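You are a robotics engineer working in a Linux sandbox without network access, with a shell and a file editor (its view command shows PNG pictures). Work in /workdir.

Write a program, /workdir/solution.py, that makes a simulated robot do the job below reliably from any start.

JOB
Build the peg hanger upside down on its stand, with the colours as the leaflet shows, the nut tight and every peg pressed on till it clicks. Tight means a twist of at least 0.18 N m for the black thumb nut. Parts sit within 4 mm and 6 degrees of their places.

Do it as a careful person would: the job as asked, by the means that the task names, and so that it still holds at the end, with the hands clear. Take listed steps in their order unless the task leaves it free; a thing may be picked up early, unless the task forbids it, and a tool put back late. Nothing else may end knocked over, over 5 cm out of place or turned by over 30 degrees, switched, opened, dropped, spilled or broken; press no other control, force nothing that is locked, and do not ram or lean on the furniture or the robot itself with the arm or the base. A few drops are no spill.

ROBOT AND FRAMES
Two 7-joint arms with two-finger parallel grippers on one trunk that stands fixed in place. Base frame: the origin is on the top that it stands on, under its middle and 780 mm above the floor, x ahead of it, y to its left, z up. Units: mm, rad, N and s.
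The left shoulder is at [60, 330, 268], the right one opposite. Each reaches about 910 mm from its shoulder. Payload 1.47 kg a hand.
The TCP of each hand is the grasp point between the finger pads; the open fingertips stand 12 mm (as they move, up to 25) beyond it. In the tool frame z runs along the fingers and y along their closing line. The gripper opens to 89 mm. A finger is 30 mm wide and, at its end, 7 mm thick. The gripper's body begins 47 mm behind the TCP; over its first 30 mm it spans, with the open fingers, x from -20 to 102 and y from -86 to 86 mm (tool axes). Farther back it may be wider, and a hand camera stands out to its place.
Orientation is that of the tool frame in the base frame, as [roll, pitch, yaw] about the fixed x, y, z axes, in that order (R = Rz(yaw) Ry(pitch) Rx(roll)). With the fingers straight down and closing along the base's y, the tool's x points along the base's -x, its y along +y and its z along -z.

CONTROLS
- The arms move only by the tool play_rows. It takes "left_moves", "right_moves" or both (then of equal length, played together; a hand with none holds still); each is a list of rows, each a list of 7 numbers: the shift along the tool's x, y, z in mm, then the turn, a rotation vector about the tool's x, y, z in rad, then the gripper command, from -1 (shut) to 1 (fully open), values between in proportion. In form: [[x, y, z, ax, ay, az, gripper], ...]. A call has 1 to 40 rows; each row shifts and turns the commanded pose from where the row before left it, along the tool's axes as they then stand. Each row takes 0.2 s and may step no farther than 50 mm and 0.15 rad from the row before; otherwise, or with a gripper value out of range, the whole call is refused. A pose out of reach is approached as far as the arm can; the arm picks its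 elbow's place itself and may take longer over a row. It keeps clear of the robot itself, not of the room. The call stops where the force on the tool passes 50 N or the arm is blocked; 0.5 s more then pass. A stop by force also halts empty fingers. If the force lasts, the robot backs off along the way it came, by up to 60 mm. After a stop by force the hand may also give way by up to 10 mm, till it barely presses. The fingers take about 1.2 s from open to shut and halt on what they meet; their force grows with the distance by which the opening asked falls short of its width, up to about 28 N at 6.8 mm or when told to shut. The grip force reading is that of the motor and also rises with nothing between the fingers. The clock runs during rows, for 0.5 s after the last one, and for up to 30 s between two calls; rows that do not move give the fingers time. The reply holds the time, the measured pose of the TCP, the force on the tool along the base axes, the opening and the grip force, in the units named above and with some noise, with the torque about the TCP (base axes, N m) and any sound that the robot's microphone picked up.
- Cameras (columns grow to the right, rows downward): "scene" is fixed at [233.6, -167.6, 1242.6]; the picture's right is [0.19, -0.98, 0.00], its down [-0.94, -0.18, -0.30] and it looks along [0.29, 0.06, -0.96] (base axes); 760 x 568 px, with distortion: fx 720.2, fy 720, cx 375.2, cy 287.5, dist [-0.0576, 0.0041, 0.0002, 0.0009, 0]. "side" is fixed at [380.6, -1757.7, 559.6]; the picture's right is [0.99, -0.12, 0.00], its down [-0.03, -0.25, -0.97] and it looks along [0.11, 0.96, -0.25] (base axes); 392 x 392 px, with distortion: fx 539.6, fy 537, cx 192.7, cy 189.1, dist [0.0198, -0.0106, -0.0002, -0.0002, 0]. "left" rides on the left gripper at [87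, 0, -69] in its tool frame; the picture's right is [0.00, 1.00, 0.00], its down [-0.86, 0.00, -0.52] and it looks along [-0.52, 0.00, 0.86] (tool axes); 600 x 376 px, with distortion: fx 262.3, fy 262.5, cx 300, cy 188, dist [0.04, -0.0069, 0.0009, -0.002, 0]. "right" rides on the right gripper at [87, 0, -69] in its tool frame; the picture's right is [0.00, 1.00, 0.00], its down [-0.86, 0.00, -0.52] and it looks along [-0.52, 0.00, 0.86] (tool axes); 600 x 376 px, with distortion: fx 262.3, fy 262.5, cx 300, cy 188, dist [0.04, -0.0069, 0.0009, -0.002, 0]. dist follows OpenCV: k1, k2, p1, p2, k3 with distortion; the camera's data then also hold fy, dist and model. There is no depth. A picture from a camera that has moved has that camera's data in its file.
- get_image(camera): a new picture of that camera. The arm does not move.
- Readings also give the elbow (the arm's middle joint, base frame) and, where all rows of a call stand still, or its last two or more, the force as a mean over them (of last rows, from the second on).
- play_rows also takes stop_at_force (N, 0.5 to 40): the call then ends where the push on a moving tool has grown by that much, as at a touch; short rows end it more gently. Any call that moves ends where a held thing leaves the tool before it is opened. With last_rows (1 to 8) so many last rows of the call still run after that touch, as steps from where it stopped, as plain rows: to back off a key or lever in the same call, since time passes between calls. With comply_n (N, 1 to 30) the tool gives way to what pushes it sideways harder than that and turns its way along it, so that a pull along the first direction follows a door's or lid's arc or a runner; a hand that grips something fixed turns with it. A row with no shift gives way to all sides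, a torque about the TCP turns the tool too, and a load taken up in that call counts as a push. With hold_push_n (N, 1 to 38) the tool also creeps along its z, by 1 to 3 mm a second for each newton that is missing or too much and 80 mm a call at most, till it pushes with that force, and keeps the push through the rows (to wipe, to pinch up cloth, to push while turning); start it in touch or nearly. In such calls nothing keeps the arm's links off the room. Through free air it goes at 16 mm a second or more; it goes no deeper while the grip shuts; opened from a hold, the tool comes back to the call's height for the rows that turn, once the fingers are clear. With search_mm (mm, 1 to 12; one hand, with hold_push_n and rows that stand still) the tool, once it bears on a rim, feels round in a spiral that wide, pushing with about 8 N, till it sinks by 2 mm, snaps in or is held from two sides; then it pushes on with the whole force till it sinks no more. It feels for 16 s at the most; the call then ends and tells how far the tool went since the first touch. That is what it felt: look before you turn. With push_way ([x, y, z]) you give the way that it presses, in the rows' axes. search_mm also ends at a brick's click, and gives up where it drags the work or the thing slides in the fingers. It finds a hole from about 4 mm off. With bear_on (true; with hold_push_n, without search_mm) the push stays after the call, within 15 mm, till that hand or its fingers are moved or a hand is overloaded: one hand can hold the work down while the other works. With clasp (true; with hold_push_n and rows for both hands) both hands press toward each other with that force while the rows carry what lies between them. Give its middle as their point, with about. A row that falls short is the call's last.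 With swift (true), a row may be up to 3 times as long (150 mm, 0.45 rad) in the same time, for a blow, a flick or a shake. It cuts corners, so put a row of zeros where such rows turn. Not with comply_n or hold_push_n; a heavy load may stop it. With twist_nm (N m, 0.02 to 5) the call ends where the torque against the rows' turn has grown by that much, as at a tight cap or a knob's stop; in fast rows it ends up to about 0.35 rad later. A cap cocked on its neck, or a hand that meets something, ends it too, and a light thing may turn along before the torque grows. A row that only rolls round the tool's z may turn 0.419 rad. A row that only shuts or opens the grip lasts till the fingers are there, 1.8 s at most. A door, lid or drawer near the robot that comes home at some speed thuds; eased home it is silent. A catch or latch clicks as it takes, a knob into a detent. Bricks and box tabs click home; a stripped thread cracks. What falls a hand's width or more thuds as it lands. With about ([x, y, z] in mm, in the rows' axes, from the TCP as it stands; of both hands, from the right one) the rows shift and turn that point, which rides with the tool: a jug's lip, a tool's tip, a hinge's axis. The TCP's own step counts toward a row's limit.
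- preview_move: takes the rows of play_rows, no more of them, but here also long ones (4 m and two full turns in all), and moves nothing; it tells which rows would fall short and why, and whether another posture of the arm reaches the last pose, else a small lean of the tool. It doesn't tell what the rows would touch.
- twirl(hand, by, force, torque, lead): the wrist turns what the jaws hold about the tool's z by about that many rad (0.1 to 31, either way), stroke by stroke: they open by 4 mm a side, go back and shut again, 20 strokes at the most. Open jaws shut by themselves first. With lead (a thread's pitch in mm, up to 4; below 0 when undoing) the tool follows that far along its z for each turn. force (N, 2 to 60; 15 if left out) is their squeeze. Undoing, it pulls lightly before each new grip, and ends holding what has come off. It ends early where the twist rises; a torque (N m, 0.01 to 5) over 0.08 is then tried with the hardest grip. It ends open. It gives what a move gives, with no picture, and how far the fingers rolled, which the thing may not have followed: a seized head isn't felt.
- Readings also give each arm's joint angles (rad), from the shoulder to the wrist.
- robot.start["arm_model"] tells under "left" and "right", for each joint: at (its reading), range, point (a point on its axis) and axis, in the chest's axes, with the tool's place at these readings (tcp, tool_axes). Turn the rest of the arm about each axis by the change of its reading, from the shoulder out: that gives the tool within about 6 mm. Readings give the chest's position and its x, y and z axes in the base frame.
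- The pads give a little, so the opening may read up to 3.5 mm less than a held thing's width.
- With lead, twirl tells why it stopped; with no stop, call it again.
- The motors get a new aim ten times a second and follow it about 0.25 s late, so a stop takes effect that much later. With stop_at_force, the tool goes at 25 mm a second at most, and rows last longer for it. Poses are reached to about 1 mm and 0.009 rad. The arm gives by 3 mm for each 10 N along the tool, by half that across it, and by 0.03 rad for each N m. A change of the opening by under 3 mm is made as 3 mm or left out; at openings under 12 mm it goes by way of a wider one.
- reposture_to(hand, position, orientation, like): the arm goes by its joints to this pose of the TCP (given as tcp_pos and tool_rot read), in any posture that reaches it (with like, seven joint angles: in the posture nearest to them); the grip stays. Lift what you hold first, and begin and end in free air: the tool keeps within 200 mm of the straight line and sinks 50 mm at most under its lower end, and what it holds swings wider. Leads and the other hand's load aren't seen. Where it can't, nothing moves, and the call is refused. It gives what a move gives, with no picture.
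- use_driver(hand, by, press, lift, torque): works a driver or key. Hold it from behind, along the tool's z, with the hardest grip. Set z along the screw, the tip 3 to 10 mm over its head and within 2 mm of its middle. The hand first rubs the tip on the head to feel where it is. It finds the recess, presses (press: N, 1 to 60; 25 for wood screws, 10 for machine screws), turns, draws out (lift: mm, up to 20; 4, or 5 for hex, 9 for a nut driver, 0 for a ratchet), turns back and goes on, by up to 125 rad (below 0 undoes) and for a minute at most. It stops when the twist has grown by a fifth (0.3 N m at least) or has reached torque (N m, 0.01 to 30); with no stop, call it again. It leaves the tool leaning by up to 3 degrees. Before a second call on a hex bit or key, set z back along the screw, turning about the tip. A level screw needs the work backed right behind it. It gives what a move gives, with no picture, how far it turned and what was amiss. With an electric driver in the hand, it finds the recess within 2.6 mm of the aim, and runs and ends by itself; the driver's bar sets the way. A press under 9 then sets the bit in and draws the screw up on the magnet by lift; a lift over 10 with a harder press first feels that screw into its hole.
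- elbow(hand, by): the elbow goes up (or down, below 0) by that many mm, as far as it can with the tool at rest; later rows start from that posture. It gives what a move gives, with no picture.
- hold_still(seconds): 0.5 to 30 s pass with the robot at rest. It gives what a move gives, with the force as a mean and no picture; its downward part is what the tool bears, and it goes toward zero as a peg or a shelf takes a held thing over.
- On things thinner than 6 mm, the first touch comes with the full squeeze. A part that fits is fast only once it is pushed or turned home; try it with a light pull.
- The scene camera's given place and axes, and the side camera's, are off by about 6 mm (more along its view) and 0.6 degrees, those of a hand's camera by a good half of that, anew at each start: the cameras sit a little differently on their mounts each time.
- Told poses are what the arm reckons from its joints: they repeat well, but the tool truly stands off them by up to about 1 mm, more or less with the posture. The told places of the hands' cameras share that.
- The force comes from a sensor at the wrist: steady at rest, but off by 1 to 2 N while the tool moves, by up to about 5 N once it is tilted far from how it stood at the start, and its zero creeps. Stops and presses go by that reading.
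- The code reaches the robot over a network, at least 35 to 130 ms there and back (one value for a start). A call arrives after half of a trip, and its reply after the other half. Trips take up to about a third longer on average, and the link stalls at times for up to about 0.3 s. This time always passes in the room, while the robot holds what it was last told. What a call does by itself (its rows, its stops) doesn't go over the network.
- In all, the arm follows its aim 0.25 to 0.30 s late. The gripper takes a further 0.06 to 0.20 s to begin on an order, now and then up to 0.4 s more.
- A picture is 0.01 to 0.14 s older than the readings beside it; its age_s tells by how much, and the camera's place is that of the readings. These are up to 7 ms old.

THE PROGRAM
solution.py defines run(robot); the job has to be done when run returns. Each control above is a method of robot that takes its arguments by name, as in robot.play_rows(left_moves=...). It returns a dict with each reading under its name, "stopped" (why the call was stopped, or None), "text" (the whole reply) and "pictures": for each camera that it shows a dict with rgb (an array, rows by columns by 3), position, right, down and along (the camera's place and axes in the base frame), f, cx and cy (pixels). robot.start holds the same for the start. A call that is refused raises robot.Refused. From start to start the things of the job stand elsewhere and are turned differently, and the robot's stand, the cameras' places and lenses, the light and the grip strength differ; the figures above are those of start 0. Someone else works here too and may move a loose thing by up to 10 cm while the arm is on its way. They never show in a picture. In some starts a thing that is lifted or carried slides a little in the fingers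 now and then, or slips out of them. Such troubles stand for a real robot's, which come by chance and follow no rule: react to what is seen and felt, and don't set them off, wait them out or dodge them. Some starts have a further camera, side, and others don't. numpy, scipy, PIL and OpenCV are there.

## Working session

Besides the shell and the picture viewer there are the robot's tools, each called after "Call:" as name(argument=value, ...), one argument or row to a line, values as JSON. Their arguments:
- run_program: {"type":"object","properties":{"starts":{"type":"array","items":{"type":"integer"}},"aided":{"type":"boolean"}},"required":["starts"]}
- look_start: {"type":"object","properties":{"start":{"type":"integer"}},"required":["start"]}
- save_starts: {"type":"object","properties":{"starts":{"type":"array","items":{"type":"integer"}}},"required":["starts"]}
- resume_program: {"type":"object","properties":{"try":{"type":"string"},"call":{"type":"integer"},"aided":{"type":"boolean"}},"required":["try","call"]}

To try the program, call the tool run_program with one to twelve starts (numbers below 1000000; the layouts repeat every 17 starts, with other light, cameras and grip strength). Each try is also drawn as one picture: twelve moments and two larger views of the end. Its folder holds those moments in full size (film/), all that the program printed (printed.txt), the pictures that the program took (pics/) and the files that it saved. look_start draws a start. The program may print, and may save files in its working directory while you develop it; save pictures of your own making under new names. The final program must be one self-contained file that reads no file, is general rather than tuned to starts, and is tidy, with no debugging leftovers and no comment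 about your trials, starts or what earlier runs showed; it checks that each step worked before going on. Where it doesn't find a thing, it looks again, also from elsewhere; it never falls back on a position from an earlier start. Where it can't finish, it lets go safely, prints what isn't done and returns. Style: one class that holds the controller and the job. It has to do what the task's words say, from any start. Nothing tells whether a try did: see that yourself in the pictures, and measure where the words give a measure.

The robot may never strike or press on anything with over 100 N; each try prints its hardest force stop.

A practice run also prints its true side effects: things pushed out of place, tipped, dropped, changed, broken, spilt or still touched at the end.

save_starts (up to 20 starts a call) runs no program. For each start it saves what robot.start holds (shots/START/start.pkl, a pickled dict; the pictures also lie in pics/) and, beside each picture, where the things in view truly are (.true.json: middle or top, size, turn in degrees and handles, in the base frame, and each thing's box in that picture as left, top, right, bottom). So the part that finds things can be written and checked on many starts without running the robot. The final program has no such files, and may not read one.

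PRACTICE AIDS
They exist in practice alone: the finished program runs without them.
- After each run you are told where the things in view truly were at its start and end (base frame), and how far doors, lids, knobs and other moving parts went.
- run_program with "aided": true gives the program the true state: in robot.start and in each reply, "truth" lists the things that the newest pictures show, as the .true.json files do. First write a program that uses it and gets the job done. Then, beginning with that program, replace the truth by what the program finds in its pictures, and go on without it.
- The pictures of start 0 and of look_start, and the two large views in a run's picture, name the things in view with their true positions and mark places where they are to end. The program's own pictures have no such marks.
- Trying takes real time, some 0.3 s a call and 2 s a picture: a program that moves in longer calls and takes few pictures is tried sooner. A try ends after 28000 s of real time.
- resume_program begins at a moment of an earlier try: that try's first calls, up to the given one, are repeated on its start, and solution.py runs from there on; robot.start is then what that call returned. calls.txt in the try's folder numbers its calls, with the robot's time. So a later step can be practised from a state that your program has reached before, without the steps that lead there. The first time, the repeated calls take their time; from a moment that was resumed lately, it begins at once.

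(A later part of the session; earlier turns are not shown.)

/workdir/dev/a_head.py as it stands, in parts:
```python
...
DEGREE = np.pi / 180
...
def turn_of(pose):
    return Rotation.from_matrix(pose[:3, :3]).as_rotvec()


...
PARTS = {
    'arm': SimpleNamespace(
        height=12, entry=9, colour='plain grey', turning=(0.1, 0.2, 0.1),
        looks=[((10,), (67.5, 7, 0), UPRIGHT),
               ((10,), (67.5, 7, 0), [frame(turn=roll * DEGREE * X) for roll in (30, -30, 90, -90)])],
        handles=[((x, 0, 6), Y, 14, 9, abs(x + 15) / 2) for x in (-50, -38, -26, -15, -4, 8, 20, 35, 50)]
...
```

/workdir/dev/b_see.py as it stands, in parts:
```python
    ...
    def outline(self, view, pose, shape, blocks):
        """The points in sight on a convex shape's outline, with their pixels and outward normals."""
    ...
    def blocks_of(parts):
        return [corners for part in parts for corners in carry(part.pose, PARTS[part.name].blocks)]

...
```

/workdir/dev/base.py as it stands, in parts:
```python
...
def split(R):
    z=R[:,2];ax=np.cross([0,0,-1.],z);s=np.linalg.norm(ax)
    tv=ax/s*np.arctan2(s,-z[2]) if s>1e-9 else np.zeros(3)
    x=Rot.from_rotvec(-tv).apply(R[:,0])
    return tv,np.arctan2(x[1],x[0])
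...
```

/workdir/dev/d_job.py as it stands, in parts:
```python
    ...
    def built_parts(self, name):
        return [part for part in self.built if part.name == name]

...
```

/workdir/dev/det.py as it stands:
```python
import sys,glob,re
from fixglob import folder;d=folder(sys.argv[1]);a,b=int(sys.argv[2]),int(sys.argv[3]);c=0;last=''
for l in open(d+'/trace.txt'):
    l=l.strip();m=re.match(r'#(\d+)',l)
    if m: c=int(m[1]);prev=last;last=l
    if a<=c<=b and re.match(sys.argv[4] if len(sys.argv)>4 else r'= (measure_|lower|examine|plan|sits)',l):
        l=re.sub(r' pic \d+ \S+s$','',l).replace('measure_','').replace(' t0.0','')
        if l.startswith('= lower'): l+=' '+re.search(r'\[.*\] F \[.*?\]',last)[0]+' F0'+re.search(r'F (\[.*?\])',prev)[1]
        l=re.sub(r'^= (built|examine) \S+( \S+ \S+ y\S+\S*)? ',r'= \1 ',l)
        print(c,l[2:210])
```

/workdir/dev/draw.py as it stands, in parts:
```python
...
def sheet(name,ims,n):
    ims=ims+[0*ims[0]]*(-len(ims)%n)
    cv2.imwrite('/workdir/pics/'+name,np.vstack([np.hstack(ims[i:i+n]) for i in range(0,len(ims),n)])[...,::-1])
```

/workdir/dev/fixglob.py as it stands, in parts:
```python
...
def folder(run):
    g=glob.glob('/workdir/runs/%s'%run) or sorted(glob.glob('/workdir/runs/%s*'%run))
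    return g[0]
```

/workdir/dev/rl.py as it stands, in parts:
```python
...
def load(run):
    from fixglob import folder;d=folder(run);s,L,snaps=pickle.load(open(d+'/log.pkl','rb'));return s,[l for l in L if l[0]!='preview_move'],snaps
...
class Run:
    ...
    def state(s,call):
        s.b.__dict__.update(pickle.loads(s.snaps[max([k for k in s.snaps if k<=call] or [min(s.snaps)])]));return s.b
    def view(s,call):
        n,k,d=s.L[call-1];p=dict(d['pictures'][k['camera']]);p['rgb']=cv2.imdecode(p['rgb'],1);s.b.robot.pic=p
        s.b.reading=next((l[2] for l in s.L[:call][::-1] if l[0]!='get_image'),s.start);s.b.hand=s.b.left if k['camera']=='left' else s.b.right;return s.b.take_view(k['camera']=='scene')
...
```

```bash
cd /workdir/dev; grep -n "def " b_see.py; sed -n '/def measure_hub/,$p' b_see.py
```

```text
4:    def told_pose(picture):
10:    def take_view(self, overhead=False):
34:    def camera(view, mount_error=None):
39:    def project(self, view, points, mount_error=None):
49:    def sample(image, pixels):
53:    def in_sight(self, view, points, blocks=()):
59:    def paint(self, views, points, colour, blocks=()):
69:    def search(self, views, plane, xs, ys, colour, footprint, heights=(0,), yaws=(0,), blocks=(), step=2.0):
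98:    def outline(self, view, pose, shape, blocks):
116:    def edges(self, view, pixels, normals, colour, reach):
137:    def align(self, views, outlines, pose, spread, reaches=(8, 5, 3, 2), blocks=(), calibrate=False):
148:        def poses(values):
152:        def misses(values):
186:    def fixed_blocks(self, but=None):
194:    def blocks_of(parts):
197:    def load_blocks(self):
200:    def guess_stands(self, views):
208:        def board_score(pose):
218:    def calibrate(self, views):
225:    def measure_hub(self, views, blocks=()):
235:    def find_leaflet(self, views):
249:    def read_leaflet(self, views):
271:    def on_board(self, pose):
275:    def rested(self, name, attitude, middle):
281:    def settle(self, name, rough, views, blocks):
286:        def fine_fit(pose, spread):
301:    def socket_step(self, pose, views, blocks):
312:    def examine(self, name, guess, views, blocks):
326:    def find(self, name, views, near=None, rise=0):
335:        def showing(pose):
355:    def misfit(name, first, second):
360:    def fit_in_hand(self, view, grip, spread, reaches):
369:    def measure_grip(self, view):
377:    def fit_built(self, part, guess, views, spread, reaches):
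383:    def measure_built(self, part, views, spread=(1.5, 1.5, 0.3, 0, 0, 0.02), reaches=(6, 4, 3, 2, 2)):
392:    def measure_hanger(self, views):
403:    def measure_seat(self, seat, view):
406:    def sits(self, part, views):
    def measure_hub(self, views, blocks=()):
        """The hub has some play in its stand, so it is measured anew by its rim and ribs."""
        blocks = self.blocks_of(self.built) + list(blocks)
        rim = self.align(views, HUB_RIM, self.hub, (1.5, 1.5, 0, 0, 0, 0), (5, 3), blocks)
        fit = self.align(views, HUB_OUTLINES, rim.pose, (1, 1, 0, 0, 0, 0.03), (3, 2, 2), blocks)
        if fit.support < 0.5 or fit.count < 8:
            return False
        self.hub = fit.pose
        return True

    def find_leaflet(self, views):
        """Its foot is where paper meets the board; the sheet's outline gives the rest."""
        blocks, half = list(carry(self.stand, STAND)), LEAFLET_WIDTH / 2
        fits = []
        for place in self.search(views, self.board, (-450, 450), (20, 260), 'paper', (half, 30, 0),
                                 yaws=np.radians(np.arange(-20, 21, 2)), blocks=blocks, step=4.0)[:4]:
            guess = place @ frame(-30 * Y, LEAFLET_SLOPE * X)
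            fits.append(self.align(views, [(SHEET, 'paper')], guess, (20, 10, 10, 0.05, 0.02, 0.05),
                                   (25, 15, 8, 4, 3), blocks))
        best = max(fits, key=lambda fit: fit.count, default=None)
        if best and best.support > 0.4:
            self.leaflet = best.pose
        return self.leaflet is not None

    def read_leaflet(self, views):
        """The peg colours from the middle outward, by their spread in the picture of the finished hanger."""
        x, y = np.meshgrid(np.arange(-66, 66, 0.7), np.arange(12, 98, 0.7))
        points, blocks = carry(self.leaflet, np.dstack([x, y, 0 * x])), list(carry(self.stand, STAND))
        hues, votes = {'red': 0, 'yellow': -62, 'blue': 118}, []
        for view in views:
            seen = self.in_sight(view, points.reshape(-1, 3), blocks).reshape(x.shape)
            if seen.mean() < 0.7:
                continue
            tone = self.sample(view.tone, self.project(view, points))
            red, blue, _ = cv2.split(tone - np.median(tone[seen], axis=0))
            inked = seen & (np.hypot(red, blue) > 0.22)
            spreads = {}
            for colour, hue in hues.items():
                match = inked & (abs(wrap(np.arctan2(blue, red) - hue * DEGREE)) < 22 * DEGREE)
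                match = cv2.erode(np.uint8(match), np.ones((3, 3))) > 0
                if match.sum() > 10:
                    spreads[colour] = np.ptp(np.percentile(x[match], (3, 97)))
            if len(spreads) == len(hues) and np.diff(sorted(spreads.values())).min() > 15:
                votes.append(tuple(sorted(spreads, key=spreads.get)))
        return max(votes, key=votes.count, default=None)

    def on_board(self, pose):
        x, y, _ = carry(inverse(self.board), pose[:3, 3])
        return BOARD_X[0] < x < BOARD_X[1] and BOARD_Y[0] < y < BOARD_Y[1]

    def rested(self, name, attitude, middle):
        """The part in that attitude with its middle over that point, resting on the board or the table."""
        outline, centre = carry(attitude, PARTS[name].rough[0][0]), carry(attitude, PARTS[name].height / 2 * Z)
        ground = self.board[2, 3] - (0 if self.on_board(frame(middle)) else BOARD_THICKNESS)
        return shifted(attitude, (*(middle - centre)[:2], ground - outline[:, 2].min()))

    def settle(self, name, rough, views, blocks):
        """The part fitted closely to a rough pose, lying level or else propped on an edge."""
        model = model_of(name, rough)
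        corners, turning = model.rough[0][0], np.array(model.turning)

        def fine_fit(pose, spread):
            fit = self.align(views, model.fine, pose, spread, (5, 4, 3, 2, 2), blocks)
            return fit.pose, (fit.support + np.mean(list(fit.shares.values()) or [0])) / 2 * (fit.count > 14)

        up = np.eye(3)[abs(rough[2, :3]).argmax()]
        leaning = rough[:3, :3] @ up * np.sign(rough[2, :3] @ up)
        level = frame(turn=unit(np.cross(leaning, Z)) * np.arccos(min(leaning[2], 1))) @ rough
        level = self.rested(name, level, carry(rough, model.height / 2 * Z))
        pose, score = fine_fit(level, (*(3 - 2.3 * up), *(turning * up)))
        score += 0.06
        rise = (carry(rough, corners) - carry(level, corners))[:, 2]
        if score < 1 and (rise.max() > 4 or np.ptp(rise) > 6):
            pose, score = max((pose, score), fine_fit(rough, (3, 3, 3, *turning)), key=lambda fit: fit[1])
        return SimpleNamespace(name=name, pose=pose, score=score - 0.2 * (not self.on_board(pose)), views=views)

    def socket_step(self, pose, views, blocks):
        """How sharply the shade changes where the round socket of a lying peg meets its leaves."""
        up, steps = pose[2, :3], []
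        points = carry(pose, [[6 * up + aside * np.cross(up, Z) + along * Z for along in range(8, 17, 2)]
                              for aside in range(-4, 5)])
        for view in views:
            if self.in_sight(view, points.reshape(-1, 3), blocks).all():
                bends = np.diff(self.sample(view.rgb, self.project(view, points)), 2, axis=1)
                steps.append(norm(bends[:-2] + bends[1:-1] + bends[2:], axis=2).max(1).mean() / 3)
        return np.mean(steps or [15])

    def examine(self, name, guess, views, blocks):
        """The part near the guess, the right way round; None if it is not there."""
        rough = self.align(views, PARTS[name].rough, guess, (6, 6, 6, *PARTS[name].turning), (10, 7, 5, 3), blocks)
        if rough.support < 0.4:
            return None
        lying_peg = name in PEG_COLOURS and lies(rough.pose)
        twins = PEG_TWINS if lying_peg else UPRIGHT + [spin(np.pi)] * (name == 'arm')
        parts = [self.settle(name, rough.pose @ twin, views, blocks) for twin in twins]
        for part in parts if lying_peg else ():
            here, there = (self.socket_step(pose, views, blocks) for pose in (part.pose, part.pose @ END_FOR_END))
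            part.score -= 0.3 * max(there - here, 0) / (there + here)
        best = max(parts, key=lambda part: part.score)
        return best if best.score > 0.62 else None

    def find(self, name, views, near=None, rise=0):
        """Note the loose parts of that name that lie so high over the board, and forget those that are gone."""
        model, wanted = PARTS[name], self.unbuilt(name)
        others = [part for part in self.loose if part.name != name]
        blocks = self.fixed_blocks() + self.blocks_of(others)
        xs, ys = np.add(BOARD_X, (-110, 110)), np.add(BOARD_Y, (-50, 110))
        if near is not None:
            xs, ys = (value + np.array([-190, 190]) for value in carry(inverse(self.board), near[:3, 3])[:2])

        def showing(pose):
            close = sorted(views, key=lambda view: apart(view.pose, pose))
            return [view for view in close if self.in_sight(view, carry(pose, [10 * Z]), blocks)[0]][:4]

        found = [part for part in self.loose if part.name == name and (rise or not showing(part.pose))]
        for heights, footprint, attitudes in model.looks:
            if sum(part.score > 0.9 for part in found) >= wanted:
                break
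            yaws = np.radians(np.arange(0, 180, 4)) if footprint[0] > footprint[1] else (0,)
            places = self.search(views, shifted(self.board, rise * Z), xs, ys, model.colour, footprint, heights, yaws,
                                 blocks)
            parts = [self.examine(name, shifted(self.rested(name, place @ attitude, place[:3, 3]), rise * Z),
                                  showing(place), blocks) for place in places[:wanted + 4] for attitude in attitudes]
            parts, found = sorted(filter(None, found + parts), key=lambda part: -part.score), []
            for part in parts:
                if gap(self.blocks_of([part]), self.blocks_of(found + self.built)) > -4:
                    found.append(part)
        self.loose = others + found[:wanted]

    @staticmethod
    def misfit(name, first, second):
        """How far a part's corners lie apart in two poses."""
        corners = PARTS[name].blocks[0]
        return norm(carry(first, corners) - carry(second, corners), axis=1).max()

    def fit_in_hand(self, view, grip, spread, reaches):
        """The held part's fit in the tool frame; it can only shift and turn between the pads."""
        pads = frame(15 * Z)
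        in_pads = inverse(pads) @ grip
        outlines = [(carry(in_pads, shape), colour) for shape, colour in model_of(self.held.name, self.held.pose).fine]
        fit = self.align([view], outlines, view.tool @ pads, (spread, 0.5, spread, 0.004, spread / 40, 0.004), reaches)
        fit.pose = inverse(view.tool) @ fit.pose @ in_pads
        return fit

    def measure_grip(self, view):
        """Follow a slide in the fingers. From so close, only the change since the grip can be trusted."""
        part = self.held
        kept = self.fit_in_hand(view, part.seen_grip, 0.4, (3, 2, 2))
        slid = self.fit_in_hand(view, part.seen_grip, 4, (14, 9, 5, 3, 2))
        if slid.support > kept.support + 0.15 and slid.count > kept.count + 12:
            part.grip, part.seen_grip = slid.pose @ inverse(part.seen_grip) @ part.grip, slid.pose

    def fit_built(self, part, guess, views, spread, reaches):
        """The fit of a part of the hanger; None if it is not seen near the guess."""
        blocks = self.blocks_of(without(self.built, part)) + list(carry(self.hub, HUB[-1:])) + self.load_blocks()
        fit = self.align(views, PARTS[part.name].fine, guess, spread, reaches, blocks)
        return fit if fit.support > 0.5 and fit.count > 14 else None

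    def measure_built(self, part, views, spread=(1.5, 1.5, 0.3, 0, 0, 0.02), reaches=(6, 4, 3, 2, 2)):
        """Follow a part of the hanger, which may have shifted a little, with the pegs that it bears."""
        fit = self.fit_built(part, part.pose, views, spread, reaches)
        if fit:
            part.pose = fit.pose
            for peg in self.pegs_on(part):
                peg.pose = self.place_of(peg.seat)
        return bool(fit)

    def measure_hanger(self, views):
        """Once the nut is tight the hanger is one body, which can turn and shift a little in the stand."""
        outlines = [(carry(inverse(self.hub) @ arm.pose, shape), colour)
                    for arm in self.built_parts('arm') for shape, colour in PARTS['arm'].fine]
        blocks = self.blocks_of(part for part in self.built if part.name != 'arm')
        fit = self.align(views, outlines, self.hub, (1.5, 1.5, 0, 0, 0, 0.04), (12, 8, 4, 2), blocks)
        if fit.support > 0.4:
            change, self.hub = fit.pose @ inverse(self.hub), fit.pose
            for part in self.built:
                part.pose = change @ part.pose

    def measure_seat(self, seat, view):
        return self.measure_built(seat.on, [view]) if seat.on else self.measure_hub([view], self.load_blocks())

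    def sits(self, part, views):
        """Whether a part is seen to lie level with its hole over its seat."""
        place, hole = self.place_of(part.seat), frame(ARM_HOLE * X * (part.name == 'arm'))
        guess = place @ hole @ spin(heading(part.pose[:, 0]) - heading(place[:, 0])) @ inverse(hole)
        fit = self.fit_built(part, guess, views, (3, 3, 2, 0.01, 0.03, 0.05), (10, 7, 5, 3, 2, 2))
        if fit is None:
            return False
        corners = PARTS[part.name].blocks[0]
        height = abs(carry(fit.pose, corners) - carry(place, corners))[:, 2].max()
        if height > 3.5 or norm((fit.pose @ hole - place @ hole)[:2, 3]) > 4:
            part.pose = fit.pose
            return False
        part.pose = frame((*fit.pose[:2, 3], place[2, 3]), heading(fit.pose[:, 0]) * Z)
        self.measure_built(part, views, reaches=(3, 2))
        return True
```

```bash
cd /workdir/dev; cat rl.py fixglob.py; cat > h1.py <<'E'
import sys,pickle,numpy as np
from fixglob import folder
d=folder(sys.argv[1]);a,b=int(sys.argv[2]),int(sys.argv[3]);pat=sys.argv[4].split(',')
start,log,snaps=pickle.load(open(d+'/log.pkl','rb'))
n=0;last={}
for name,k,r in log:
    n+=name!='preview_move'
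    if a<=n<=b and r.get('truth'):
        o=[]
        for t in r['truth']:
            if any(p in t['name'] for p in pat):
                v=(tuple(t['centre']),t['yaw'],t['tilt'])
                if last.get(t['name'])!=v: o.append('%s %s y%s t%s'%(t['name'],*v)); last[t['name']]=v
        if o: print(n,'; '.join(o))
E
python h1.py 026_start9 200 760 'hub,stand,board' | cut -c1-200
```

```text
import pickle,glob,sys,numpy as np,cv2
np.set_printoptions(precision=2,suppress=True,linewidth=170)
def load(run):
    from fixglob import folder;d=folder(run);s,L,snaps=pickle.load(open(d+'/log.pkl','rb'));return s,[l for l in L if l[0]!='preview_move'],snaps
exec("".join(open("/workdir/dev/"+f).read() for f in ("a_head.py","b_see.py","c_move.py","d_job.py")))
from draw import crop,sheet
class Replay:
    def __init__(s,start): s.start=start
    def get_image(s,camera): return {'pictures':{camera:s.pic}}
    def preview_move(s,**k): return {'text':''}
class Run:
    def __init__(s,run):
        s.start,s.L,s.snaps=load(run);s.b=PegHangerBuilder(Replay(s.start))
        s.pics=[i for i,l in enumerate(s.L,1) if l[0]=='get_image']
    def state(s,call):
        s.b.__dict__.update(pickle.loads(s.snaps[max([k for k in s.snaps if k<=call] or [min(s.snaps)])]));return s.b
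    def view(s,call):
        n,k,d=s.L[call-1];p=dict(d['pictures'][k['camera']]);p['rgb']=cv2.imdecode(p['rgb'],1);s.b.robot.pic=p
        s.b.reading=next((l[2] for l in s.L[:call][::-1] if l[0]!='get_image'),s.start);s.b.hand=s.b.left if k['camera']=='left' else s.b.right;return s.b.take_view(k['camera']=='scene')
    def truth(s,call,name): return [t for t in s.L[call-1][2].get('truth',[]) if name in t['name']]
import glob
def folder(run):
    g=glob.glob('/workdir/runs/%s'%run) or sorted(glob.glob('/workdir/runs/%s*'%run))
    return g[0]
200 green hanger hub (490.0, -37.0, 73.0) y45.0 t0
203 green hanger hub (490.0, -38.0, 73.0) y45.0 t0
242 green hanger hub (490.0, -37.0, 73.0) y44.0 t0
256 green hanger hub (490.0, -38.0, 73.0) y43.0 t0
265 green hanger hub (491.0, -37.0, 73.0) y43.0 t0
274 green hanger hub (491.0, -37.0, 73.0) y45.0 t0
276 green hanger hub (491.0, -37.0, 73.0) y43.0 t0
301 green hanger hub (491.0, -38.0, 73.0) y44.0 t0
306 green hanger hub (491.0, -37.0, 73.0) y44.0 t0
333 green hanger hub (491.0, -38.0, 73.0) y44.0 t0
334 green hanger hub (490.0, -37.0, 73.0) y44.0 t0
335 green hanger hub (491.0, -37.0, 73.0) y44.0 t0
374 green hanger hub (491.0, -37.0, 73.0) y45.0 t0
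381 green hanger hub (490.0, -37.0, 73.0) y45.0 t0
405 green hanger hub (490.0, -38.0, 73.0) y45.0 t0
406 green hanger hub (491.0, -38.0, 73.0) y45.0 t0
413 green hanger hub (490.0, -38.0, 73.0) y45.0 t0
414 green hanger hub (490.0, -38.0, 73.0) y44.0 t0
443 green hanger hub (491.0, -38.0, 73.0) y44.0 t0
481 green hanger hub (491.0, -38.0, 73.0) y43.0 t0
483 green hanger hub (490.0, -38.0, 73.0) y43.0 t0
487 green hanger hub (490.0, -38.0, 73.0) y44.0 t0
550 green hanger hub (490.0, -37.0, 73.0) y44.0 t0
571 green hanger hub (490.0, -38.0, 73.0) y44.0 t0
603 green hanger hub (490.0, -38.0, 73.0) y43.0 t0
621 green hanger hub (490.0, -38.0, 73.0) y47.0 t0
622 green hanger hub (490.0, -38.0, 73.0) y45.0 t0
635 green hanger hub (490.0, -37.0, 73.0) y45.0 t0
673 green hanger hub (491.0, -37.0, 73.0) y46.0 t0
674 green hanger hub (490.0, -37.0, 73.0) y46.0 t0
675 green hanger hub (490.0, -38.0, 73.0) y46.0 t0
```

```bash
cd /workdir/dev; python h1.py 026_start12 200 780 'hub,stand,board' | cut -c1-200;  python det.py 026_start12 530 600 '(#|skews|= (swing|plan|measure_hanger|release|sits)|> str|> ease)' | cut -c1-200 | head -90
```

```text
200 green hanger hub (491.0, -37.0, 73.0) y44.0 t0
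205 peg hanger board (505.0, -52.0, 45.0) y45.0 t0
230 green hanger hub (491.0, -37.0, 73.0) y43.0 t0
246 green hanger hub (491.0, -37.0, 73.0) y46.0 t0
248 green hanger hub (491.0, -37.0, 73.0) y43.0 t0
309 green hanger hub (490.0, -37.0, 73.0) y43.0 t0
310 green hanger hub (491.0, -37.0, 73.0) y43.0 t0
339 green hanger hub (491.0, -37.0, 73.0) y44.0 t0
341 green hanger hub (491.0, -37.0, 73.0) y43.0 t0
365 green hanger hub (491.0, -37.0, 73.0) y44.0 t0
366 green hanger hub (491.0, -37.0, 73.0) y46.0 t0
400 green hanger hub (491.0, -37.0, 73.0) y45.0 t0
401 green hanger hub (491.0, -37.0, 73.0) y46.0 t0
459 green hanger hub (491.0, -37.0, 73.0) y45.0 t0
462 green hanger hub (490.0, -37.0, 73.0) y44.0 t0
465 green hanger hub (490.0, -37.0, 73.0) y45.0 t0
523 green hanger hub (491.0, -37.0, 73.0) y45.0 t0
528 green hanger hub (490.0, -37.0, 73.0) y45.0 t0
582 green hanger hub (490.0, -38.0, 73.0) y44.0 t0
584 green hanger hub (490.0, -38.0, 73.0) y45.0 t0
586 green hanger hub (490.0, -37.0, 73.0) y45.0 t0
588 green hanger hub (490.0, -38.0, 73.0) y44.0 t0
605 green hanger hub (490.0, -38.0, 73.0) y43.0 t0
657 green hanger hub (490.0, -37.0, 73.0) y43.0 t0
673 green hanger hub (491.0, -38.0, 73.0) y43.0 t0
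674 green hanger hub (490.0, -37.0, 73.0) y43.0 t0
675 green hanger hub (490.0, -38.0, 73.0) y43.0 t0
690 green hanger hub (491.0, -38.0, 73.0) y43.0 t0
691 green hanger hub (490.0, -37.0, 73.0) y43.0 t0
692 green hanger hub (491.0, -37.0, 73.0) y43.0 t0
708 green hanger hub (490.0, -37.0, 73.0) y43.0 t0
724 green hanger hub (491.0, -37.0, 73.0) y43.0 t0
725 green hanger hub (490.0, -37.0, 73.0) y43.0 t0
726 green hanger hub (491.0, -37.0, 73.0) y43.0 t0
742 green hanger hub (490.0, -37.0, 73.0) y43.0 t0
743 green hanger hub (491.0, -37.0, 73.0) y43.0 t0
759 green hanger hub (490.0, -37.0, 73.0) y43.0 t0
530 30 play_ t1175 l [623.3, -11.5, 176.5] F [0.7, -0.7, 0.4] w 24.0 j 0.6 0.6 -0.3 1.6 1.1 1.0 1.3
531 31 play_ t1176 l [625.1, 27.2, 216.3] F [0.8, -0.5, 0.6] w 24.0 j 0.6 0.5 -0.4 1.6 1.0 1.1 1.3
531 release -> blueP(624.0 -38.1 100.4 y-90.9 t0.1)s1.06 
532 32 play_ t1180 l [582.7, 0.0, 217.3] F [0.4, -0.5, 0.1] w 88.8 j 0.4 1.1 -0.2 0.3 0.6 2.0 0.9 left hand out of reach, approached as far as the arm can: row 12 (row 12: the arm is stretched; short 
532 ease_arm call 532
533 33 play_ t1183 l [566.8, 9.9, 217.8] F [-0.3, -0.3, 0.3] w 88.8 j 0.9 0.5 -0.5 1.5 0.2 1.2 0.9
534 34 play_ t1188 l [476.5, -54.6, 221.7] F [0.0, -0.2, 0.2] w 88.8 j 0.8 0.3 -0.0 1.6 0.0 1.2 -1.5
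535 35 play_ t1189 l [476.5, -54.8, 220.7] F [0.2, -0.2, 0.2] w 88.8 j 0.8 0.3 -0.0 1.6 0.0 1.2 -1.5
537 37 play_ t1195 l [505.4, -19.2, 220.4] F [0.0, -0.2, 0.1] w 88.8 j 1.1 0.4 -0.5 1.6 0.2 1.2 1.4
537 hanger [. .] -> None fit(P(491.4 -39.1 88.9 y91.1) 0.90 n463)
537 sits armP(491.7 41.0 88.8 y89.9)s1.03 -> True fit(P(491.6 41.0 88.1 y90.0) 0.93 n100)TRUE [490.0, 43.0, 99.0] y90.0 t0 d[-1.7  2.   0.2]
537 sits armP(410.8 -38.9 88.7 y-179.1)s1.00 -> True fit(P(410.6 -38.7 87.9 y-179.2) 0.91 n105)TRUE [411.0, -38.0, 99.0] y-179.0 t0 d[0.2 0.9 0.3]
537 sits armP(490.9 -116.9 88.8 y-90.6)s1.02 -> True fit(P(491.1 -117.2 87.8 y-90.6 t0.1) 0.98 n160)TRUE [490.0, -117.0, 99.0] y-90.0 t0 d[-0.9 -0.1  0.2]
537 sits armP(571.6 -38.4 88.8 y-0.7)s1.03 -> True fit(P(572.0 -38.9 87.5 y-0.8 t0.2) 0.99 n112)TRUE [571.0, -38.0, 99.0] y-1.0 t0 d[-0.6  0.4  0.2]
537 sits discP(491.8 -38.0 100.8 y121.2)s1.03 -> True fit(P(491.8 -38.0 100.1 y121.2) 0.71 n67)TRUE [491.0, -37.0, 105.0] y66.0 t0 d[-0.8  1.   0.2]
537 sits nutP(491.3 -38.1 108.9 y45.7)s0.97 -> True fit(P(491.3 -38.2 108.2 y45.7) 1.00 n30)TRUE [490.0, -37.0, 115.0] y80.0 t0 d[-1.3  1.1 -0.4]
537 sits redP(491.5 -37.8 123.7 y47.7)s0.93 -> True fit(P(491.4 -37.8 123.3 y47.5) 1.00 n100)TRUE [490.0, -37.0, 154.0] y46.0 t0 d[-1.5  0.8  0.3]
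537 sits yellowP(491.6 36.8 100.7 y90.1)s0.99 -> True fit(P(491.6 36.7 100.6 y90.1 t0.2) 0.85 n73)TRUE [490.0, 38.0, 131.0] y90.0 t0 d[-1.6  1.2  0.3]
537 sits yellowP(416.6 -38.5 100.7 y1.6)s1.01 -> True fit(P(416.7 -38.5 100.5 y1.5 t0.1) 0.95 n83)TRUE [416.0, -38.0, 131.0] y1.0 t0 d[-0.6  0.5  0.3]
537 sits yellowP(491.0 -112.2 100.7 y-91.8)s1.00 -> True fit(P(491.0 -112.1 100.5 y-91.6 t0.2) 0.86 n74)TRUE [490.0, -111.0, 131.0] y-94.0 t0 d[-1.   1.2  0.3]
537 sits yellowP(566.7 -38.6 100.7 y0.9)s1.00 -> True fit(P(566.8 -38.6 100.6 y0.7 t0.1) 0.92 n83)TRUE [566.0, -38.0, 131.0] y0.0 t0 d[-0.7  0.6  0.3]
537 sits blueP(491.5 94.9 100.7 y91.0)s0.95 -> True fit(P(491.3 94.6 100.4 y90.9 t0.6) 0.93 n83)TRUE [490.0, 96.0, 131.0] y92.0 t0 d[-1.5  1.1  0.3]
537 sits blueP(358.7 -39.2 100.7 y0.6)s1.05 -> True fit(P(358.6 -38.9 100.2 y0.7 t0.2) 0.97 n64)TRUE [358.0, -39.0, 131.0] y0.0 t0 d[-0.7  0.2  0.3]
537 sits blueP(624.3 -38.9 100.7 y-90.1)s1.06 -> True fit(P(624.7 -39.4 100.1 y-90.2 t0.1) 0.95 n61)TRUE [624.0, -38.0, 131.0] y-91.0 t0 d[-0.3  0.9  0.3]
537 ews [ 0.3  1.2 -0.2 -0.4] stray 3.6 hub [-0.5 -0.6] TRUE [(0, 0), (1, 1), (2, 0), (3, -1)] [0.0]
537 plan blueP(536.3 86.3 15.9 y-137.8 t90.0)s1.01 -> None 
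537 plan blueP(536.3 86.3 15.9 y-137.8 t90.0)s1.01 -> grasp(c223 o74 P(-18.0 -3.7 30.0 y80.0 t90.0)) 
539 39 play_ t1199 l [553.7, 62.5, 221.6] F [-0.1, -0.4, 0.1] w 73.9 j 0.8 0.4 -0.4 1.5 0.3 1.4 0.7
540 40 play_ t1201 l [553.6, 62.4, 99.0] F [0.0, -0.6, 0.2] w 73.9 j 0.8 0.6 -0.4 1.7 0.4 1.1 0.6
540 plan blueP(535.4 87.0 14.5 y22.8 t90.0)s1.01 -> None 
540 plan blueP(535.4 87.0 14.5 y22.8 t90.0)s1.01 -> grasp(c223 o74 P(-3.5 19.0 30.0 y-10.0 t90.0)) 
542 42 play_ t1204 l [553.8, 63.5, 151.8] F [0.2, -0.6, 0.2] w 73.9 j 0.8 0.5 -0.4 1.6 0.3 1.2 0.6
543 43 play_ t1205 l [553.3, 63.8, 98.5] F [0.1, -0.4, 0.4] w 73.9 j 0.8 0.6 -0.4 1.7 0.4 1.1 0.6
545 45 play_ t1206 l [552.2, 62.9, 88.7] F [0.3, -0.4, 0.2] w 73.9 j 0.8 0.6 -0.4 1.7 0.4 1.1 0.6
546 46 play_ t1208 l [546.2, 60.6, 52.6] F [0.0, -0.5, 0.3] w 73.9 j 0.8 0.6 -0.4 1.7 0.4 1.0 0.6
547 47 play_ t1210 l [543.8, 58.8, 34.6] F [0.0, -0.4, 0.4] w 73.9 j 0.8 0.7 -0.4 1.7 0.4 1.0 0.6
548 48 play_ t1212 l [543.9, 58.7, 34.9] F [0.1, -0.4, 0.4] w 60.0 j 0.8 0.7 -0.4 1.7 0.5 1.0 0.6
550 50 play_ t1214 l [544.0, 58.7, 46.4] F [0.0, -0.2, 0.2] w 60.0 j 0.8 0.6 -0.4 1.7 0.4 1.0 0.6
551 51 play_ t1216 l [552.5, 61.9, 98.7] F [0.0, -0.3, 0.3] w 60.0 j 0.8 0.6 -0.4 1.7 0.4 1.1 0.6
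552 52 play_ t1222 l [356.4, -169.2, 257.6] F [0.3, -0.1, 0.2] w 60.0 j 1.1 0.5 -0.0 1.3 -0.1 1.5 -0.9
553 53 play_ t1224 l [355.6, -169.4, 100.6] F [0.0, -0.1, 0.0] w 60.0 j 1.1 0.6 0.0 1.6 -0.2 1.1 -0.8
555 55 play_ t1227 l [356.0, -169.7, 49.8] F [0.0, -0.3, 0.1] w 60.0 j 1.1 0.7 0.0 1.6 -0.2 1.0 -0.8
556 56 play_ t1228 l [356.0, -168.8, 42.8] F [0.0, -0.2, -0.1] w 60.0 j 1.1 0.7 -0.0 1.6 -0.2 1.0 -0.8
557 57 play_ t1229 l [355.5, -169.5, 39.6] F [0.0, -0.1, 0.0] w 60.0 j 1.1 0.7 -0.0 1.6 -0.1 1.0 -0.8
558 58 play_ t1231 l [356.1, -168.6, 35.7] F [0.1, -0.2, 0.0] w 60.0 j 1.1 0.7 -0.0 1.6 -0.1 1.0 -0.8
559 59 play_ t1232 l [356.3, -169.3, 35.0] F [-0.2, -0.3, 0.6] w 60.0 j 1.1 0.7 -0.0 1.6 -0.1 1.0 -0.8 stopped in row 5 (left hand): touch
560 60 play_ t1234 l [356.3, -169.3, 34.9] F [0.2, -0.3, 0.0] w 72.5 j 1.1 0.7 -0.0 1.6 -0.1 1.0 -0.8
561 61 play_ t1235 l [356.5, -169.0, 55.1] F [0.0, -0.1, 0.1] w 72.5 j 1.1 0.7 -0.0 1.6 -0.1 1.0 -0.8
562 62 play_ t1237 l [352.3, -177.9, 109.5] F [0.1, -0.1, 0.0] w 72.5 j 1.1 0.6 0.0 1.5 -0.1 1.1 -0.8
562 release -> blueP(382.8 -184.7 14.4 y-112.3 t89.9)s1.01 
563 63 play_ t1242 l [538.3, 402.2, 408.1] F [-0.1, -0.4, 0.4] w 88.8 j 0.4 0.1 -0.6 1.5 0.0 1.6 -0.0
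563 plan blueP(382.8 -184.7 14.4 y-112.3 t89.9)s1.01 -> grasp(c79 o28 T(0.0 24.4 45.6 y90.0 p-50 r-0)) 
564 64 play_ t1247 r [301.8, -151.1, 149.8] F [-0.1, 0.2, 0.0] w 27.6 j 0.3 -0.8 0.9 3.0 -0.1 0.6 1.5
565 65 elbow t1248 r [302.2, -151.2, 149.7] F [-0.4, 0.3, 0.0] w 27.6 j 0.7 -0.6 0.4 2.9 -0.7 0.8 1.9 right hand out of reach, approached as far as the arm can: row 1
566 66 play_ t1250 r [301.9, -151.2, 88.2] F [-0.2, 0.1, 0.0] w 27.6 j 0.5 -0.4 0.6 2.9 -1.0 0.6 2.2
568 68 play_ t1251 r [309.6, -153.4, 81.3] F [-0.6, 0.4, -0.1] w 27.6 j 0.4 -0.3 0.6 2.9 -1.0 0.6 2.3
569 69 play_ t1254 r [332.3, -162.5, 52.7] F [-0.1, 0.3, 0.1] w 27.6 j 0.3 -0.1 0.6 2.9 -1.4 0.6 2.5
570 70 play_ t1256 r [341.9, -167.8, 38.8] F [-0.6, 0.1, -0.4] w 27.6 j 0.2 -0.0 0.6 2.8 -1.5 0.6 2.6
571 71 play_ t1257 r [341.9, -167.7, 38.9] F [-0.2, 0.2, 0.0] w 13.9 j 0.2 -0.0 0.6 2.8 -1.5 0.6 2.6
573 73 play_ t1258 r [342.0, -167.6, 51.4] F [-0.3, 0.4, -0.2] w 13.9 j 0.2 -0.1 0.6 2.8 -1.4 0.6 2.5
574 74 play_ t1260 r [310.5, -154.0, 91.2] F [0.0, 0.2, -0.3] w 13.9 j 0.4 -0.4 0.6 2.9 -1.0 0.6 2.2
575 75 play_ t1268 r [418.9, -169.9, 202.9] F [-0.3, 0.0, -0.1] w 13.9 j 1.3 -0.7 -0.7 2.8 -1.7 0.8 -1.3
576 76 elbow t1269 r [419.2, -169.9, 203.1] F [-0.1, 0.0, 0.1] w 13.9 j 1.0 -0.6 -0.4 2.8 -1.6 0.6 -1.3 right hand out of reach, approached as far as the arm can: row 1
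578 78 play_ t1272 r [464.3, -169.1, 168.8] F [-0.2, 0.2, -0.2] w 13.9 j 1.0 -0.3 -0.6 2.7 -1.9 0.5 -1.1
579 79 play_ t1273 r [463.6, -170.2, 161.9] F [-0.2, 0.0, 0.0] w 13.9 j 1.0 -0.3 -0.6 2.7 -1.9 0.5 -1.0
580 80 play_ t1275 r [464.3, -169.5, 158.7] F [-0.2, 0.1, -0.2] w 13.9 j 1.0 -0.3 -0.6 2.7 -1.9 0.5 -1.0
581 81 play_ t1276 r [464.3, -170.0, 156.1] F [-0.2, 0.1, 0.0] w 13.9 j 1.0 -0.3 -0.6 2.7 -1.9 0.5 -1.0
582 82 play_ t1279 r [464.2, -170.1, 146.1] F [-0.2, 0.5, 1.1] w 13.9 j 1.0 -0.2 -0.6 2.7 -2.0 0.5 -0.9 stopped in row 14 (right hand): touch
583 83 play_ t1280 r [464.6, -169.6, 145.7] F [-0.6, -0.8, 5.5] w 13.9 j 1.0 -0.2 -0.6 2.7 -2.0 0.5 -0.9
584 84 play_ t1282 r [465.3, -169.6, 145.3] F [-2.0, 0.1, 12.7] w 13.9 j 1.0 -0.2 -0.6 2.7 -2.0 0.5 -0.9
585 85 play_ t1283 r [465.5, -169.5, 145.0] F [-1.8, -0.9, 17.8] w 13.9 j 1.0 -0.2 -0.6 2.7 -2.1 0.5 -0.8
586 86 play_ t1284 r [465.3, -169.6, 144.7] F [-3.0, -0.8, 23.2] w 13.9 j 1.0 -0.2 -0.6 2.7 -2.1 0.5 -0.8
587 87 play_ t1285 r [465.4, -169.5, 143.8] F [-2.6, -1.2, 28.1] w 13.9 j 1.0 -0.2 -0.6 2.7 -2.1 0.5 -0.8 heard: snap
588 88 play_ t1287 r [464.4, -170.0, 145.4] F [1.9, 1.7, -1.0] w 13.9 j 1.0 -0.2 -0.6 2.7 -2.0 0.5 -0.9
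589 89 play_ t1288 r [464.3, -170.2, 145.7] F [-0.4, 0.1, -0.2] w 25.9 j 1.0 -0.2 -0.6 2.7 -2.0 0.5 -0.9
590 90 play_ t1290 r [463.8, -170.8, 166.0] F [-0.3, 0.1, -0.3] w 25.9 j 1.0 -0.3 -0.5 2.7 -1.9 0.5 -1.0
591 91 play_ t1291 r [421.3, -170.3, 201.1] F [-0.3, 0.4, -0.1] w 25.9 j 0.9 -0.6 -0.4 2.8 -1.6 0.6 -1.3
591 release -> blueP(489.3 -170.4 100.0 y89.1 t0.4)s1.01 
592 92 play_ t1299 r [504.2, -58.2, 254.9] F [-0.4, 0.1, 0.0] w 88.8 j 1.0 0.2 -0.5 1.8 0.1 1.2 1.5
593 93 play_ t1300 r [503.7, -58.3, 218.7] F [-0.2, 0.3, -0.1] w 88.8 j 1.0 0.2 -0.4 1.8 0.1 1.1 1.5
595 95 play_ t1306 r [478.3, -18.5, 218.7] F [0.0, 0.0, 0.0] w 88.8 j 0.8 0.2 -0.1 1.9 0.0 1.1 -1.5
595 hanger [. .] -> None fit(P(492.6 -41.3 88.9 y90.3) 0.56 n254)
595 sits armP(492.3 38.7 88.8 y88.8)s1.03 -> True fit(P(492.6 38.7 87.7 y88.8 t0.1) 0.88 n91)TRUE [492.0, 42.0, 99.0] y89.0 t0 d[-0.3  3.3  0.2]
595 sits armP(412.6 -40.3 83.4 y179.7 t0.1)s1.00 -> False fit(P(412.6 -40.3 83.4 y179.7 t0.1) 0.85 n100)TRUE [410.0, -37.0, 99.0] y180.0 t0 d[-2.6  3.3  5.6]
595 sits armP(489.5 -121.3 88.8 y-91.2)s1.02 -> True fit(P(489.3 -121.3 87.9 y-91.3 t0.2) 0.99 n101)TRUE [489.0, -117.0, 99.0] y-91.0 t0 d[-0.5  4.3  0.2]
595 sits armP(570.7 -41.9 88.8 y-2.0)s1.03 -> True fit(P(570.9 -41.7 88.4 y-1.9 t0.1) 1.00 n106)TRUE [570.0, -40.0, 99.0] y-2.0 t0 d[-0.7  1.9  0.2]
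595 sits discP(491.1 -38.9 100.8 y120.4)s1.03 -> True fit(P(491.0 -39.0 99.8 y120.4 t0.1) 0.69 n67)TRUE [491.0, -38.0, 105.0] y64.0 t0 d[-0.1  0.9  0.2]
595 sits nutP(491.1 -39.6 108.9 y44.9)s0.97 -> True fit(P(491.2 -39.8 108.7 y44.9) 0.96 n24)TRUE [490.0, -38.0, 115.0] y79.0 t0 d[-1.1  1.6 -0.4]
595 sits redP(491.1 -39.5 123.8 y43.6)s0.93 -> True fit(P(490.8 -39.1 123.2 y43.8 t0.1) 0.92 n97)TRUE [490.0, -38.0, 154.0] y45.0 t0 d[-1.1  1.5  0.2]
595 sits yellowP(492.2 35.7 100.8 y89.1)s0.99 -> True fit(P(492.3 35.6 100.7 y89.0) 0.99 n81)TRUE [492.0, 37.0, 131.0] y89.0 t0 d[-0.2  1.3  0.2]
```

```bash
cd /workdir/dev; cat draw.py; sed -n 1,185p b_see.py
```

```text
import cv2,numpy as np
def crop(b,v,pose,outlines,carry,size=45,zoom=4,at=None,blocks=()):
    c=b.project(v,carry(pose,[at if at is not None else np.vstack([s for s,_ in outlines]).mean(0)]))[0]
    M=np.float32([[zoom,0,(size-c[0])*zoom],[0,zoom,(size-c[1])*zoom]])
    im=cv2.warpAffine(np.uint8(np.clip(255*(v.rgb/255)**0.75,0,255)),M,(2*size*zoom,)*2,flags=cv2.INTER_CUBIC)
    for s,_ in outlines:
        l=b.outline(v,pose,s,blocks)
        if l:
            for p in l[1]: cv2.circle(im,tuple(int(round(x)) for x in M@[*p,1]),1,(255,0,255),-1)
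    return im
def sheet(name,ims,n):
    ims=ims+[0*ims[0]]*(-len(ims)%n)
    cv2.imwrite('/workdir/pics/'+name,np.vstack([np.hstack(ims[i:i+n]) for i in range(0,len(ims),n)])[...,::-1])
    # Pictures

    @staticmethod
    def told_pose(picture):
        pose = frame(picture['position'])
        left, _, right = np.linalg.svd(np.array([picture[axis] for axis in ('right', 'down', 'along')]).T)
        pose[:3, :3] = left @ right
        return pose

    def take_view(self, overhead=False):
        """A new picture by the working hand or the scene camera, with its colours measured against the wood."""
        camera = 'scene' if overhead else self.hand.name
        picture = self.robot.get_image(camera=camera)['pictures'][camera]
        rgb = np.asarray(picture['rgb'], np.float32)
        red, green, blue = cv2.split(np.log(cv2.GaussianBlur(rgb, (0, 0), 0.7) + 8))
        tone = cv2.merge([red - green, blue - green, green])
        if camera not in self.wood:
            wood, pixels = np.float32([0.16, -0.3, 5.0]), tone[::4, ::4].reshape(-1, 3)
            for radius in (0.15, 0.1, 0.06, 0.06):
                near = (norm(pixels[:, :2] - wood[:2], axis=1) < radius) & (pixels[:, 2] > 4.3)
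                wood = np.median(pixels[near], axis=0) if near.any() else wood
            self.wood[camera] = wood
        view = SimpleNamespace(
            pose=self.told_pose(picture), hand=None, fingers=[], rgb=rgb, tone=tone - self.wood[camera],
            focus=np.array([picture['f'], picture.get('fy', picture['f'])]),
            centre=np.array([picture['cx'], picture['cy']]), lens=picture.get('dist', (0, 0, 0, 0)))
        if not overhead:
            view.hand, view.pose = self.hand, self.hand.offset @ view.pose
            view.tool = view.pose @ inverse(self.hand.camera)
            view.fingers = list(carry(view.tool, finger_blocks(self.width)))
        return view

    @staticmethod
    def camera(view, mount_error=None):
        if view.hand is None:
            return view.pose
        return view.pose @ (view.hand.mount_error if mount_error is None else mount_error)

    def project(self, view, points, mount_error=None):
        camera = self.camera(view, mount_error)
        local = (points - camera[:3, 3]) @ camera[:3, :3]
        x, y = np.moveaxis(local[..., :2] / np.maximum(local[..., 2:], 1.0), -1, 0)
        k1, k2, p1, p2 = view.lens[:4]
        square = np.minimum(x * x + y * y, 3.0)
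        gain = 1 + k1 * square + k2 * square ** 2 + 2 * p1 * y + 2 * p2 * x
        return np.stack([x * gain + p2 * square, y * gain + p1 * square], -1) * view.focus + view.centre

    @staticmethod
    def sample(image, pixels):
        columns, rows = np.moveaxis(np.clip(pixels, -10, 5000).astype(np.float32), -1, 0)
        return cv2.remap(image, columns, rows, cv2.INTER_LINEAR, borderMode=cv2.BORDER_REPLICATE)

    def in_sight(self, view, points, blocks=()):
        pixels = self.project(view, points)
        seen = ((pixels > 4) & (pixels < np.array(view.rgb.shape[1::-1]) - 5)).all(1)
        seen[seen] = ~hidden(self.camera(view)[:3, 3], points[seen], view.fingers + list(blocks))
        return seen

    def paint(self, views, points, colour, blocks=()):
        """How much each point of a grid shows the colour, and whether any view sees it."""
        total, weights = np.zeros((2,) + points.shape[:2], np.float32)
        for view in views:
            seen = self.in_sight(view, points.reshape(-1, 3), blocks).reshape(points.shape[:2])
            weight = seen * (300 / norm(points - view.pose[:3, 3], axis=2)) ** 3
            total += weight * COLOURS[colour](*cv2.split(self.sample(view.tone, self.project(view, points))))
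            weights += weight
        return total / (weights + 1e-9), weights > 0

    def search(self, views, plane, xs, ys, colour, footprint, heights=(0,), yaws=(0,), blocks=(), step=2.0):
        """Places on a plane where the colour fills the footprint but not its surroundings, best first."""
        x, y = np.meshgrid(np.arange(*xs, step), np.arange(*ys, step))
        layers = [self.paint(views, carry(plane, np.dstack([x, y, np.full_like(x, z)])), colour, blocks)
                  for z in heights]
        seen = np.any([layer[1] for layer in layers], axis=0).astype(np.float32)
        shown = np.min([np.where(layer[1], layer[0], 1) for layer in layers], axis=0) * seen
        length, width, radius = footprint
        span = np.arange(-((length + 6 * step) // step), (length + 6 * step) // step + 1) * step
        offsets = np.dstack(np.meshgrid(span, span))
        scores = []
        for yaw in yaws:
            beyond = abs(offsets @ spin(yaw)[:2, :2]) - (length - radius, width - radius)
            distance = norm(np.maximum(beyond, 0), axis=2) + np.minimum(beyond.max(2), 0) - radius
            (inside, inside_seen), (around, around_seen) = (
                [cv2.filter2D(image, -1, np.float32(mask / mask.sum()), borderType=cv2.BORDER_CONSTANT)
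                 for image in (shown, seen)]
                for mask in (distance < -step / 2, (distance > 2 * step) & (distance < 5 * step)))
            scores.append(inside / np.maximum(inside_seen, 0.7) - around / np.maximum(around_seen, 0.3))
        best, yaw_index = np.max(scores, axis=0), np.argmax(scores, axis=0)
        places = []
        while len(places) < 12 and best.max() > 0.25:
            at = np.unravel_index(best.argmax(), best.shape)
            place = frame((x[at], y[at], 0), yaws[yaw_index[at]] * Z)
            places.append(plane @ place)
            local = abs(carry(inverse(place), np.dstack([x, y, 0 * x])))
            best[(local[..., 0] < length + 8) & (local[..., 1] < width + 5)] = 0
        return places

    def outline(self, view, pose, shape, blocks):
        """The points in sight on a convex shape's outline, with their pixels and outward normals."""
        local = carry(inverse(self.camera(view)) @ pose, shape)
        if local[:, 2].min() < 15:
            return None
        flat = np.float32(local[:, :2] / local[:, 2:] * view.focus)
        ring = cv2.convexHull(flat, returnPoints=False)[:, 0]
        ring = np.append(ring, ring[0])
        along = np.append(0, np.cumsum(norm(np.diff(flat[ring], axis=0), axis=1)))
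        stops = np.linspace(0, along[-1], int(np.clip(along[-1] / 3, 10, 160)), endpoint=False)
        before, points, after = (
            np.stack([np.interp((stops + shift) % along[-1], along, axis) for axis in shape[ring].T], 1)
            for shift in (-1.5, 0, 1.5))
        first, pixels, last = (self.project(view, carry(pose, row)) for row in (before, points, after))
        keep = (unit(pixels - first) * unit(last - pixels)).sum(1) > 0.75
        keep &= self.in_sight(view, carry(pose, points), blocks)
        return (points[keep], pixels[keep], unit(last - first)[keep, ::-1] * (1, -1)) if keep.any() else None

    def edges(self, view, pixels, normals, colour, reach):
        """Where on each normal the edge of that colour lies, and how clear it is."""
        steps = np.arange(-reach - 3, reach + 3.1, 0.5)
        line = pixels[:, None] + normals[:, None] * steps[:, None]
        aside = (normals[:, ::-1] * (1, -1))[:, None]
        rgb, tone = (sum(self.sample(image, line + k * aside) for k in (-1, 0, 1)) / 3
                     for image in (view.rgb, view.tone))
        logs = np.log(rgb + 12)
        score = ramp(norm(logs[:, 4:-8] - logs[:, 8:-4], axis=2), 0.02, 0.8) ** 0.7
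        if colour:
            share = COLOURS[colour](*cv2.split(tone))
            inner, outer = (share[:, :-12] + share[:, 3:-9]) / 2, (share[:, 9:-3] + share[:, 12:]) / 2
            score = 0.7 * (inner - outer) + 0.4 * score * inner * (inner > outer)
        best = (score * (1 - 0.4 * (steps[6:-6] / reach) ** 2)).argmax(1)
        rows = np.arange(len(best))
        light = (rgb[rows[:, None], best[:, None] + np.arange(2, 11)] / 100) ** 2
        slope = np.einsum('nkc,nc->nk', np.diff(light, axis=1), light[:, -1] - light[:, 0])
        slope = np.maximum(slope - 0.4 * slope.max(1, keepdims=True), 0) + 1e-9
        offsets = steps[best + 6] + slope @ np.arange(-1.75, 2, 0.5) / slope.sum(1)
        return pixels + normals * offsets[:, None], ramp(score[rows, best], 0.12, 0.4)

    def align(self, views, outlines, pose, spread, reaches=(8, 5, 3, 2), blocks=(), calibrate=False):
        """Move a body until its outlines lie on the edges in the views.

        spread is how far each of its shifts and turns may be off, reaches how many pixels each round
        looks for edges. With calibrate, the error of the hand camera's mount is fitted as well.
        The result tells which share of the outlines was confirmed, in all and shape by shape.
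        """
        edge_blur, mount_spread = 0.4, (6, 6, 6, 0.012, 0.012, 0.012) if calibrate else ()
        spread = np.concatenate([spread, mount_spread, [edge_blur]])
        state, fit = np.zeros(len(spread)), SimpleNamespace(pose=pose, support=0.0, count=0, shares={})

        def poses(values):
            values = values * spread
            return pose @ frame(values[:3], values[3:6]), frame(values[6:9], values[9:12]) if calibrate else None

        def misses(values):
            body, mount_error = poses(values)
            return edge_blur * values[-1] + np.concatenate([
                ((self.project(view, carry(body, points), mount_error) - found) * normals).sum(1)
                for view, points, found, normals in matches])

        for reach in reaches:
            matches, clarity, owners = [], [], []
            for view, (index, (shape, colour)) in itertools.product(views, enumerate(outlines)):
                line = self.outline(view, fit.pose, shape, blocks)
                if line:
                    points, pixels, normals = line
                    found, clear = self.edges(view, pixels, normals, colour, reach)
                    matches.append((view, points, found, normals))
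                    clarity += list(clear)
                    owners += [index] * len(clear)
            if not matches:
                break
            miss, clarity, change = misses(state), np.array(clarity), np.zeros(len(state))
            slopes = np.stack([misses(state + 1e-3 * step) - miss for step in np.eye(len(state))], 1) * 1e3
            for scale in np.geomspace(reach, max(0.2 * reach, 0.8), 6):
                weighted = slopes.T * 0.3 * clarity / (1 + ((miss + slopes @ change) / scale) ** 2) ** 2
                change = -np.linalg.solve(weighted @ slopes + np.eye(len(state)), weighted @ miss + state)
            state += change
            fit.pose, mount = poses(state)
            if calibrate:
                self.hand.mount_error = mount
            good = (abs(miss + slopes @ change) < 1.3) & (clarity > 0.3)
            fit.support, fit.count = good.mean(), good.sum()
            fit.shares = {index: good[np.equal(owners, index)].mean() for index in set(owners)}
        return fit

    # Finding things
```

```bash
cd /workdir/dev; cat > h2.py <<'E'
from rl import *
R=Run('026_start12');b=R.state(600);print([p for p in R.pics if 530<p<620])
b.hand=b.right
ims=[]
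for c in [p for p in R.pics if 592<p<600][:4]:
    v=R.view(c)
    im=np.uint8(v.rgb).copy()
    im=cv2.resize(im,None,fx=1.6,fy=1.6,interpolation=cv2.INTER_CUBIC)
    for a in b.built_parts('arm'):
        for s,_ in PARTS['arm'].fine:
            l=b.outline(v,a.pose,s,b.blocks_of(p for p in b.built if p.name!='arm'))
            if l:
                for p in l[1]: cv2.circle(im,tuple(int(round(x*1.6+.3)) for x in p),1,(255,0,255),-1)
    ims.append(im)
sheet('c8_a.png',ims,2)
print(b.right.mount_error[:3,3],turn_of(b.right.mount_error)/DEGREE)
E
python h2.py
```

```text
[536, 538, 541, 544, 549, 554, 567, 572, 577, 594, 596, 598, 600, 611, 613, 615, 617]
[1.76 3.7  0.95] [-0.05 -0.28  0.1 ]
```

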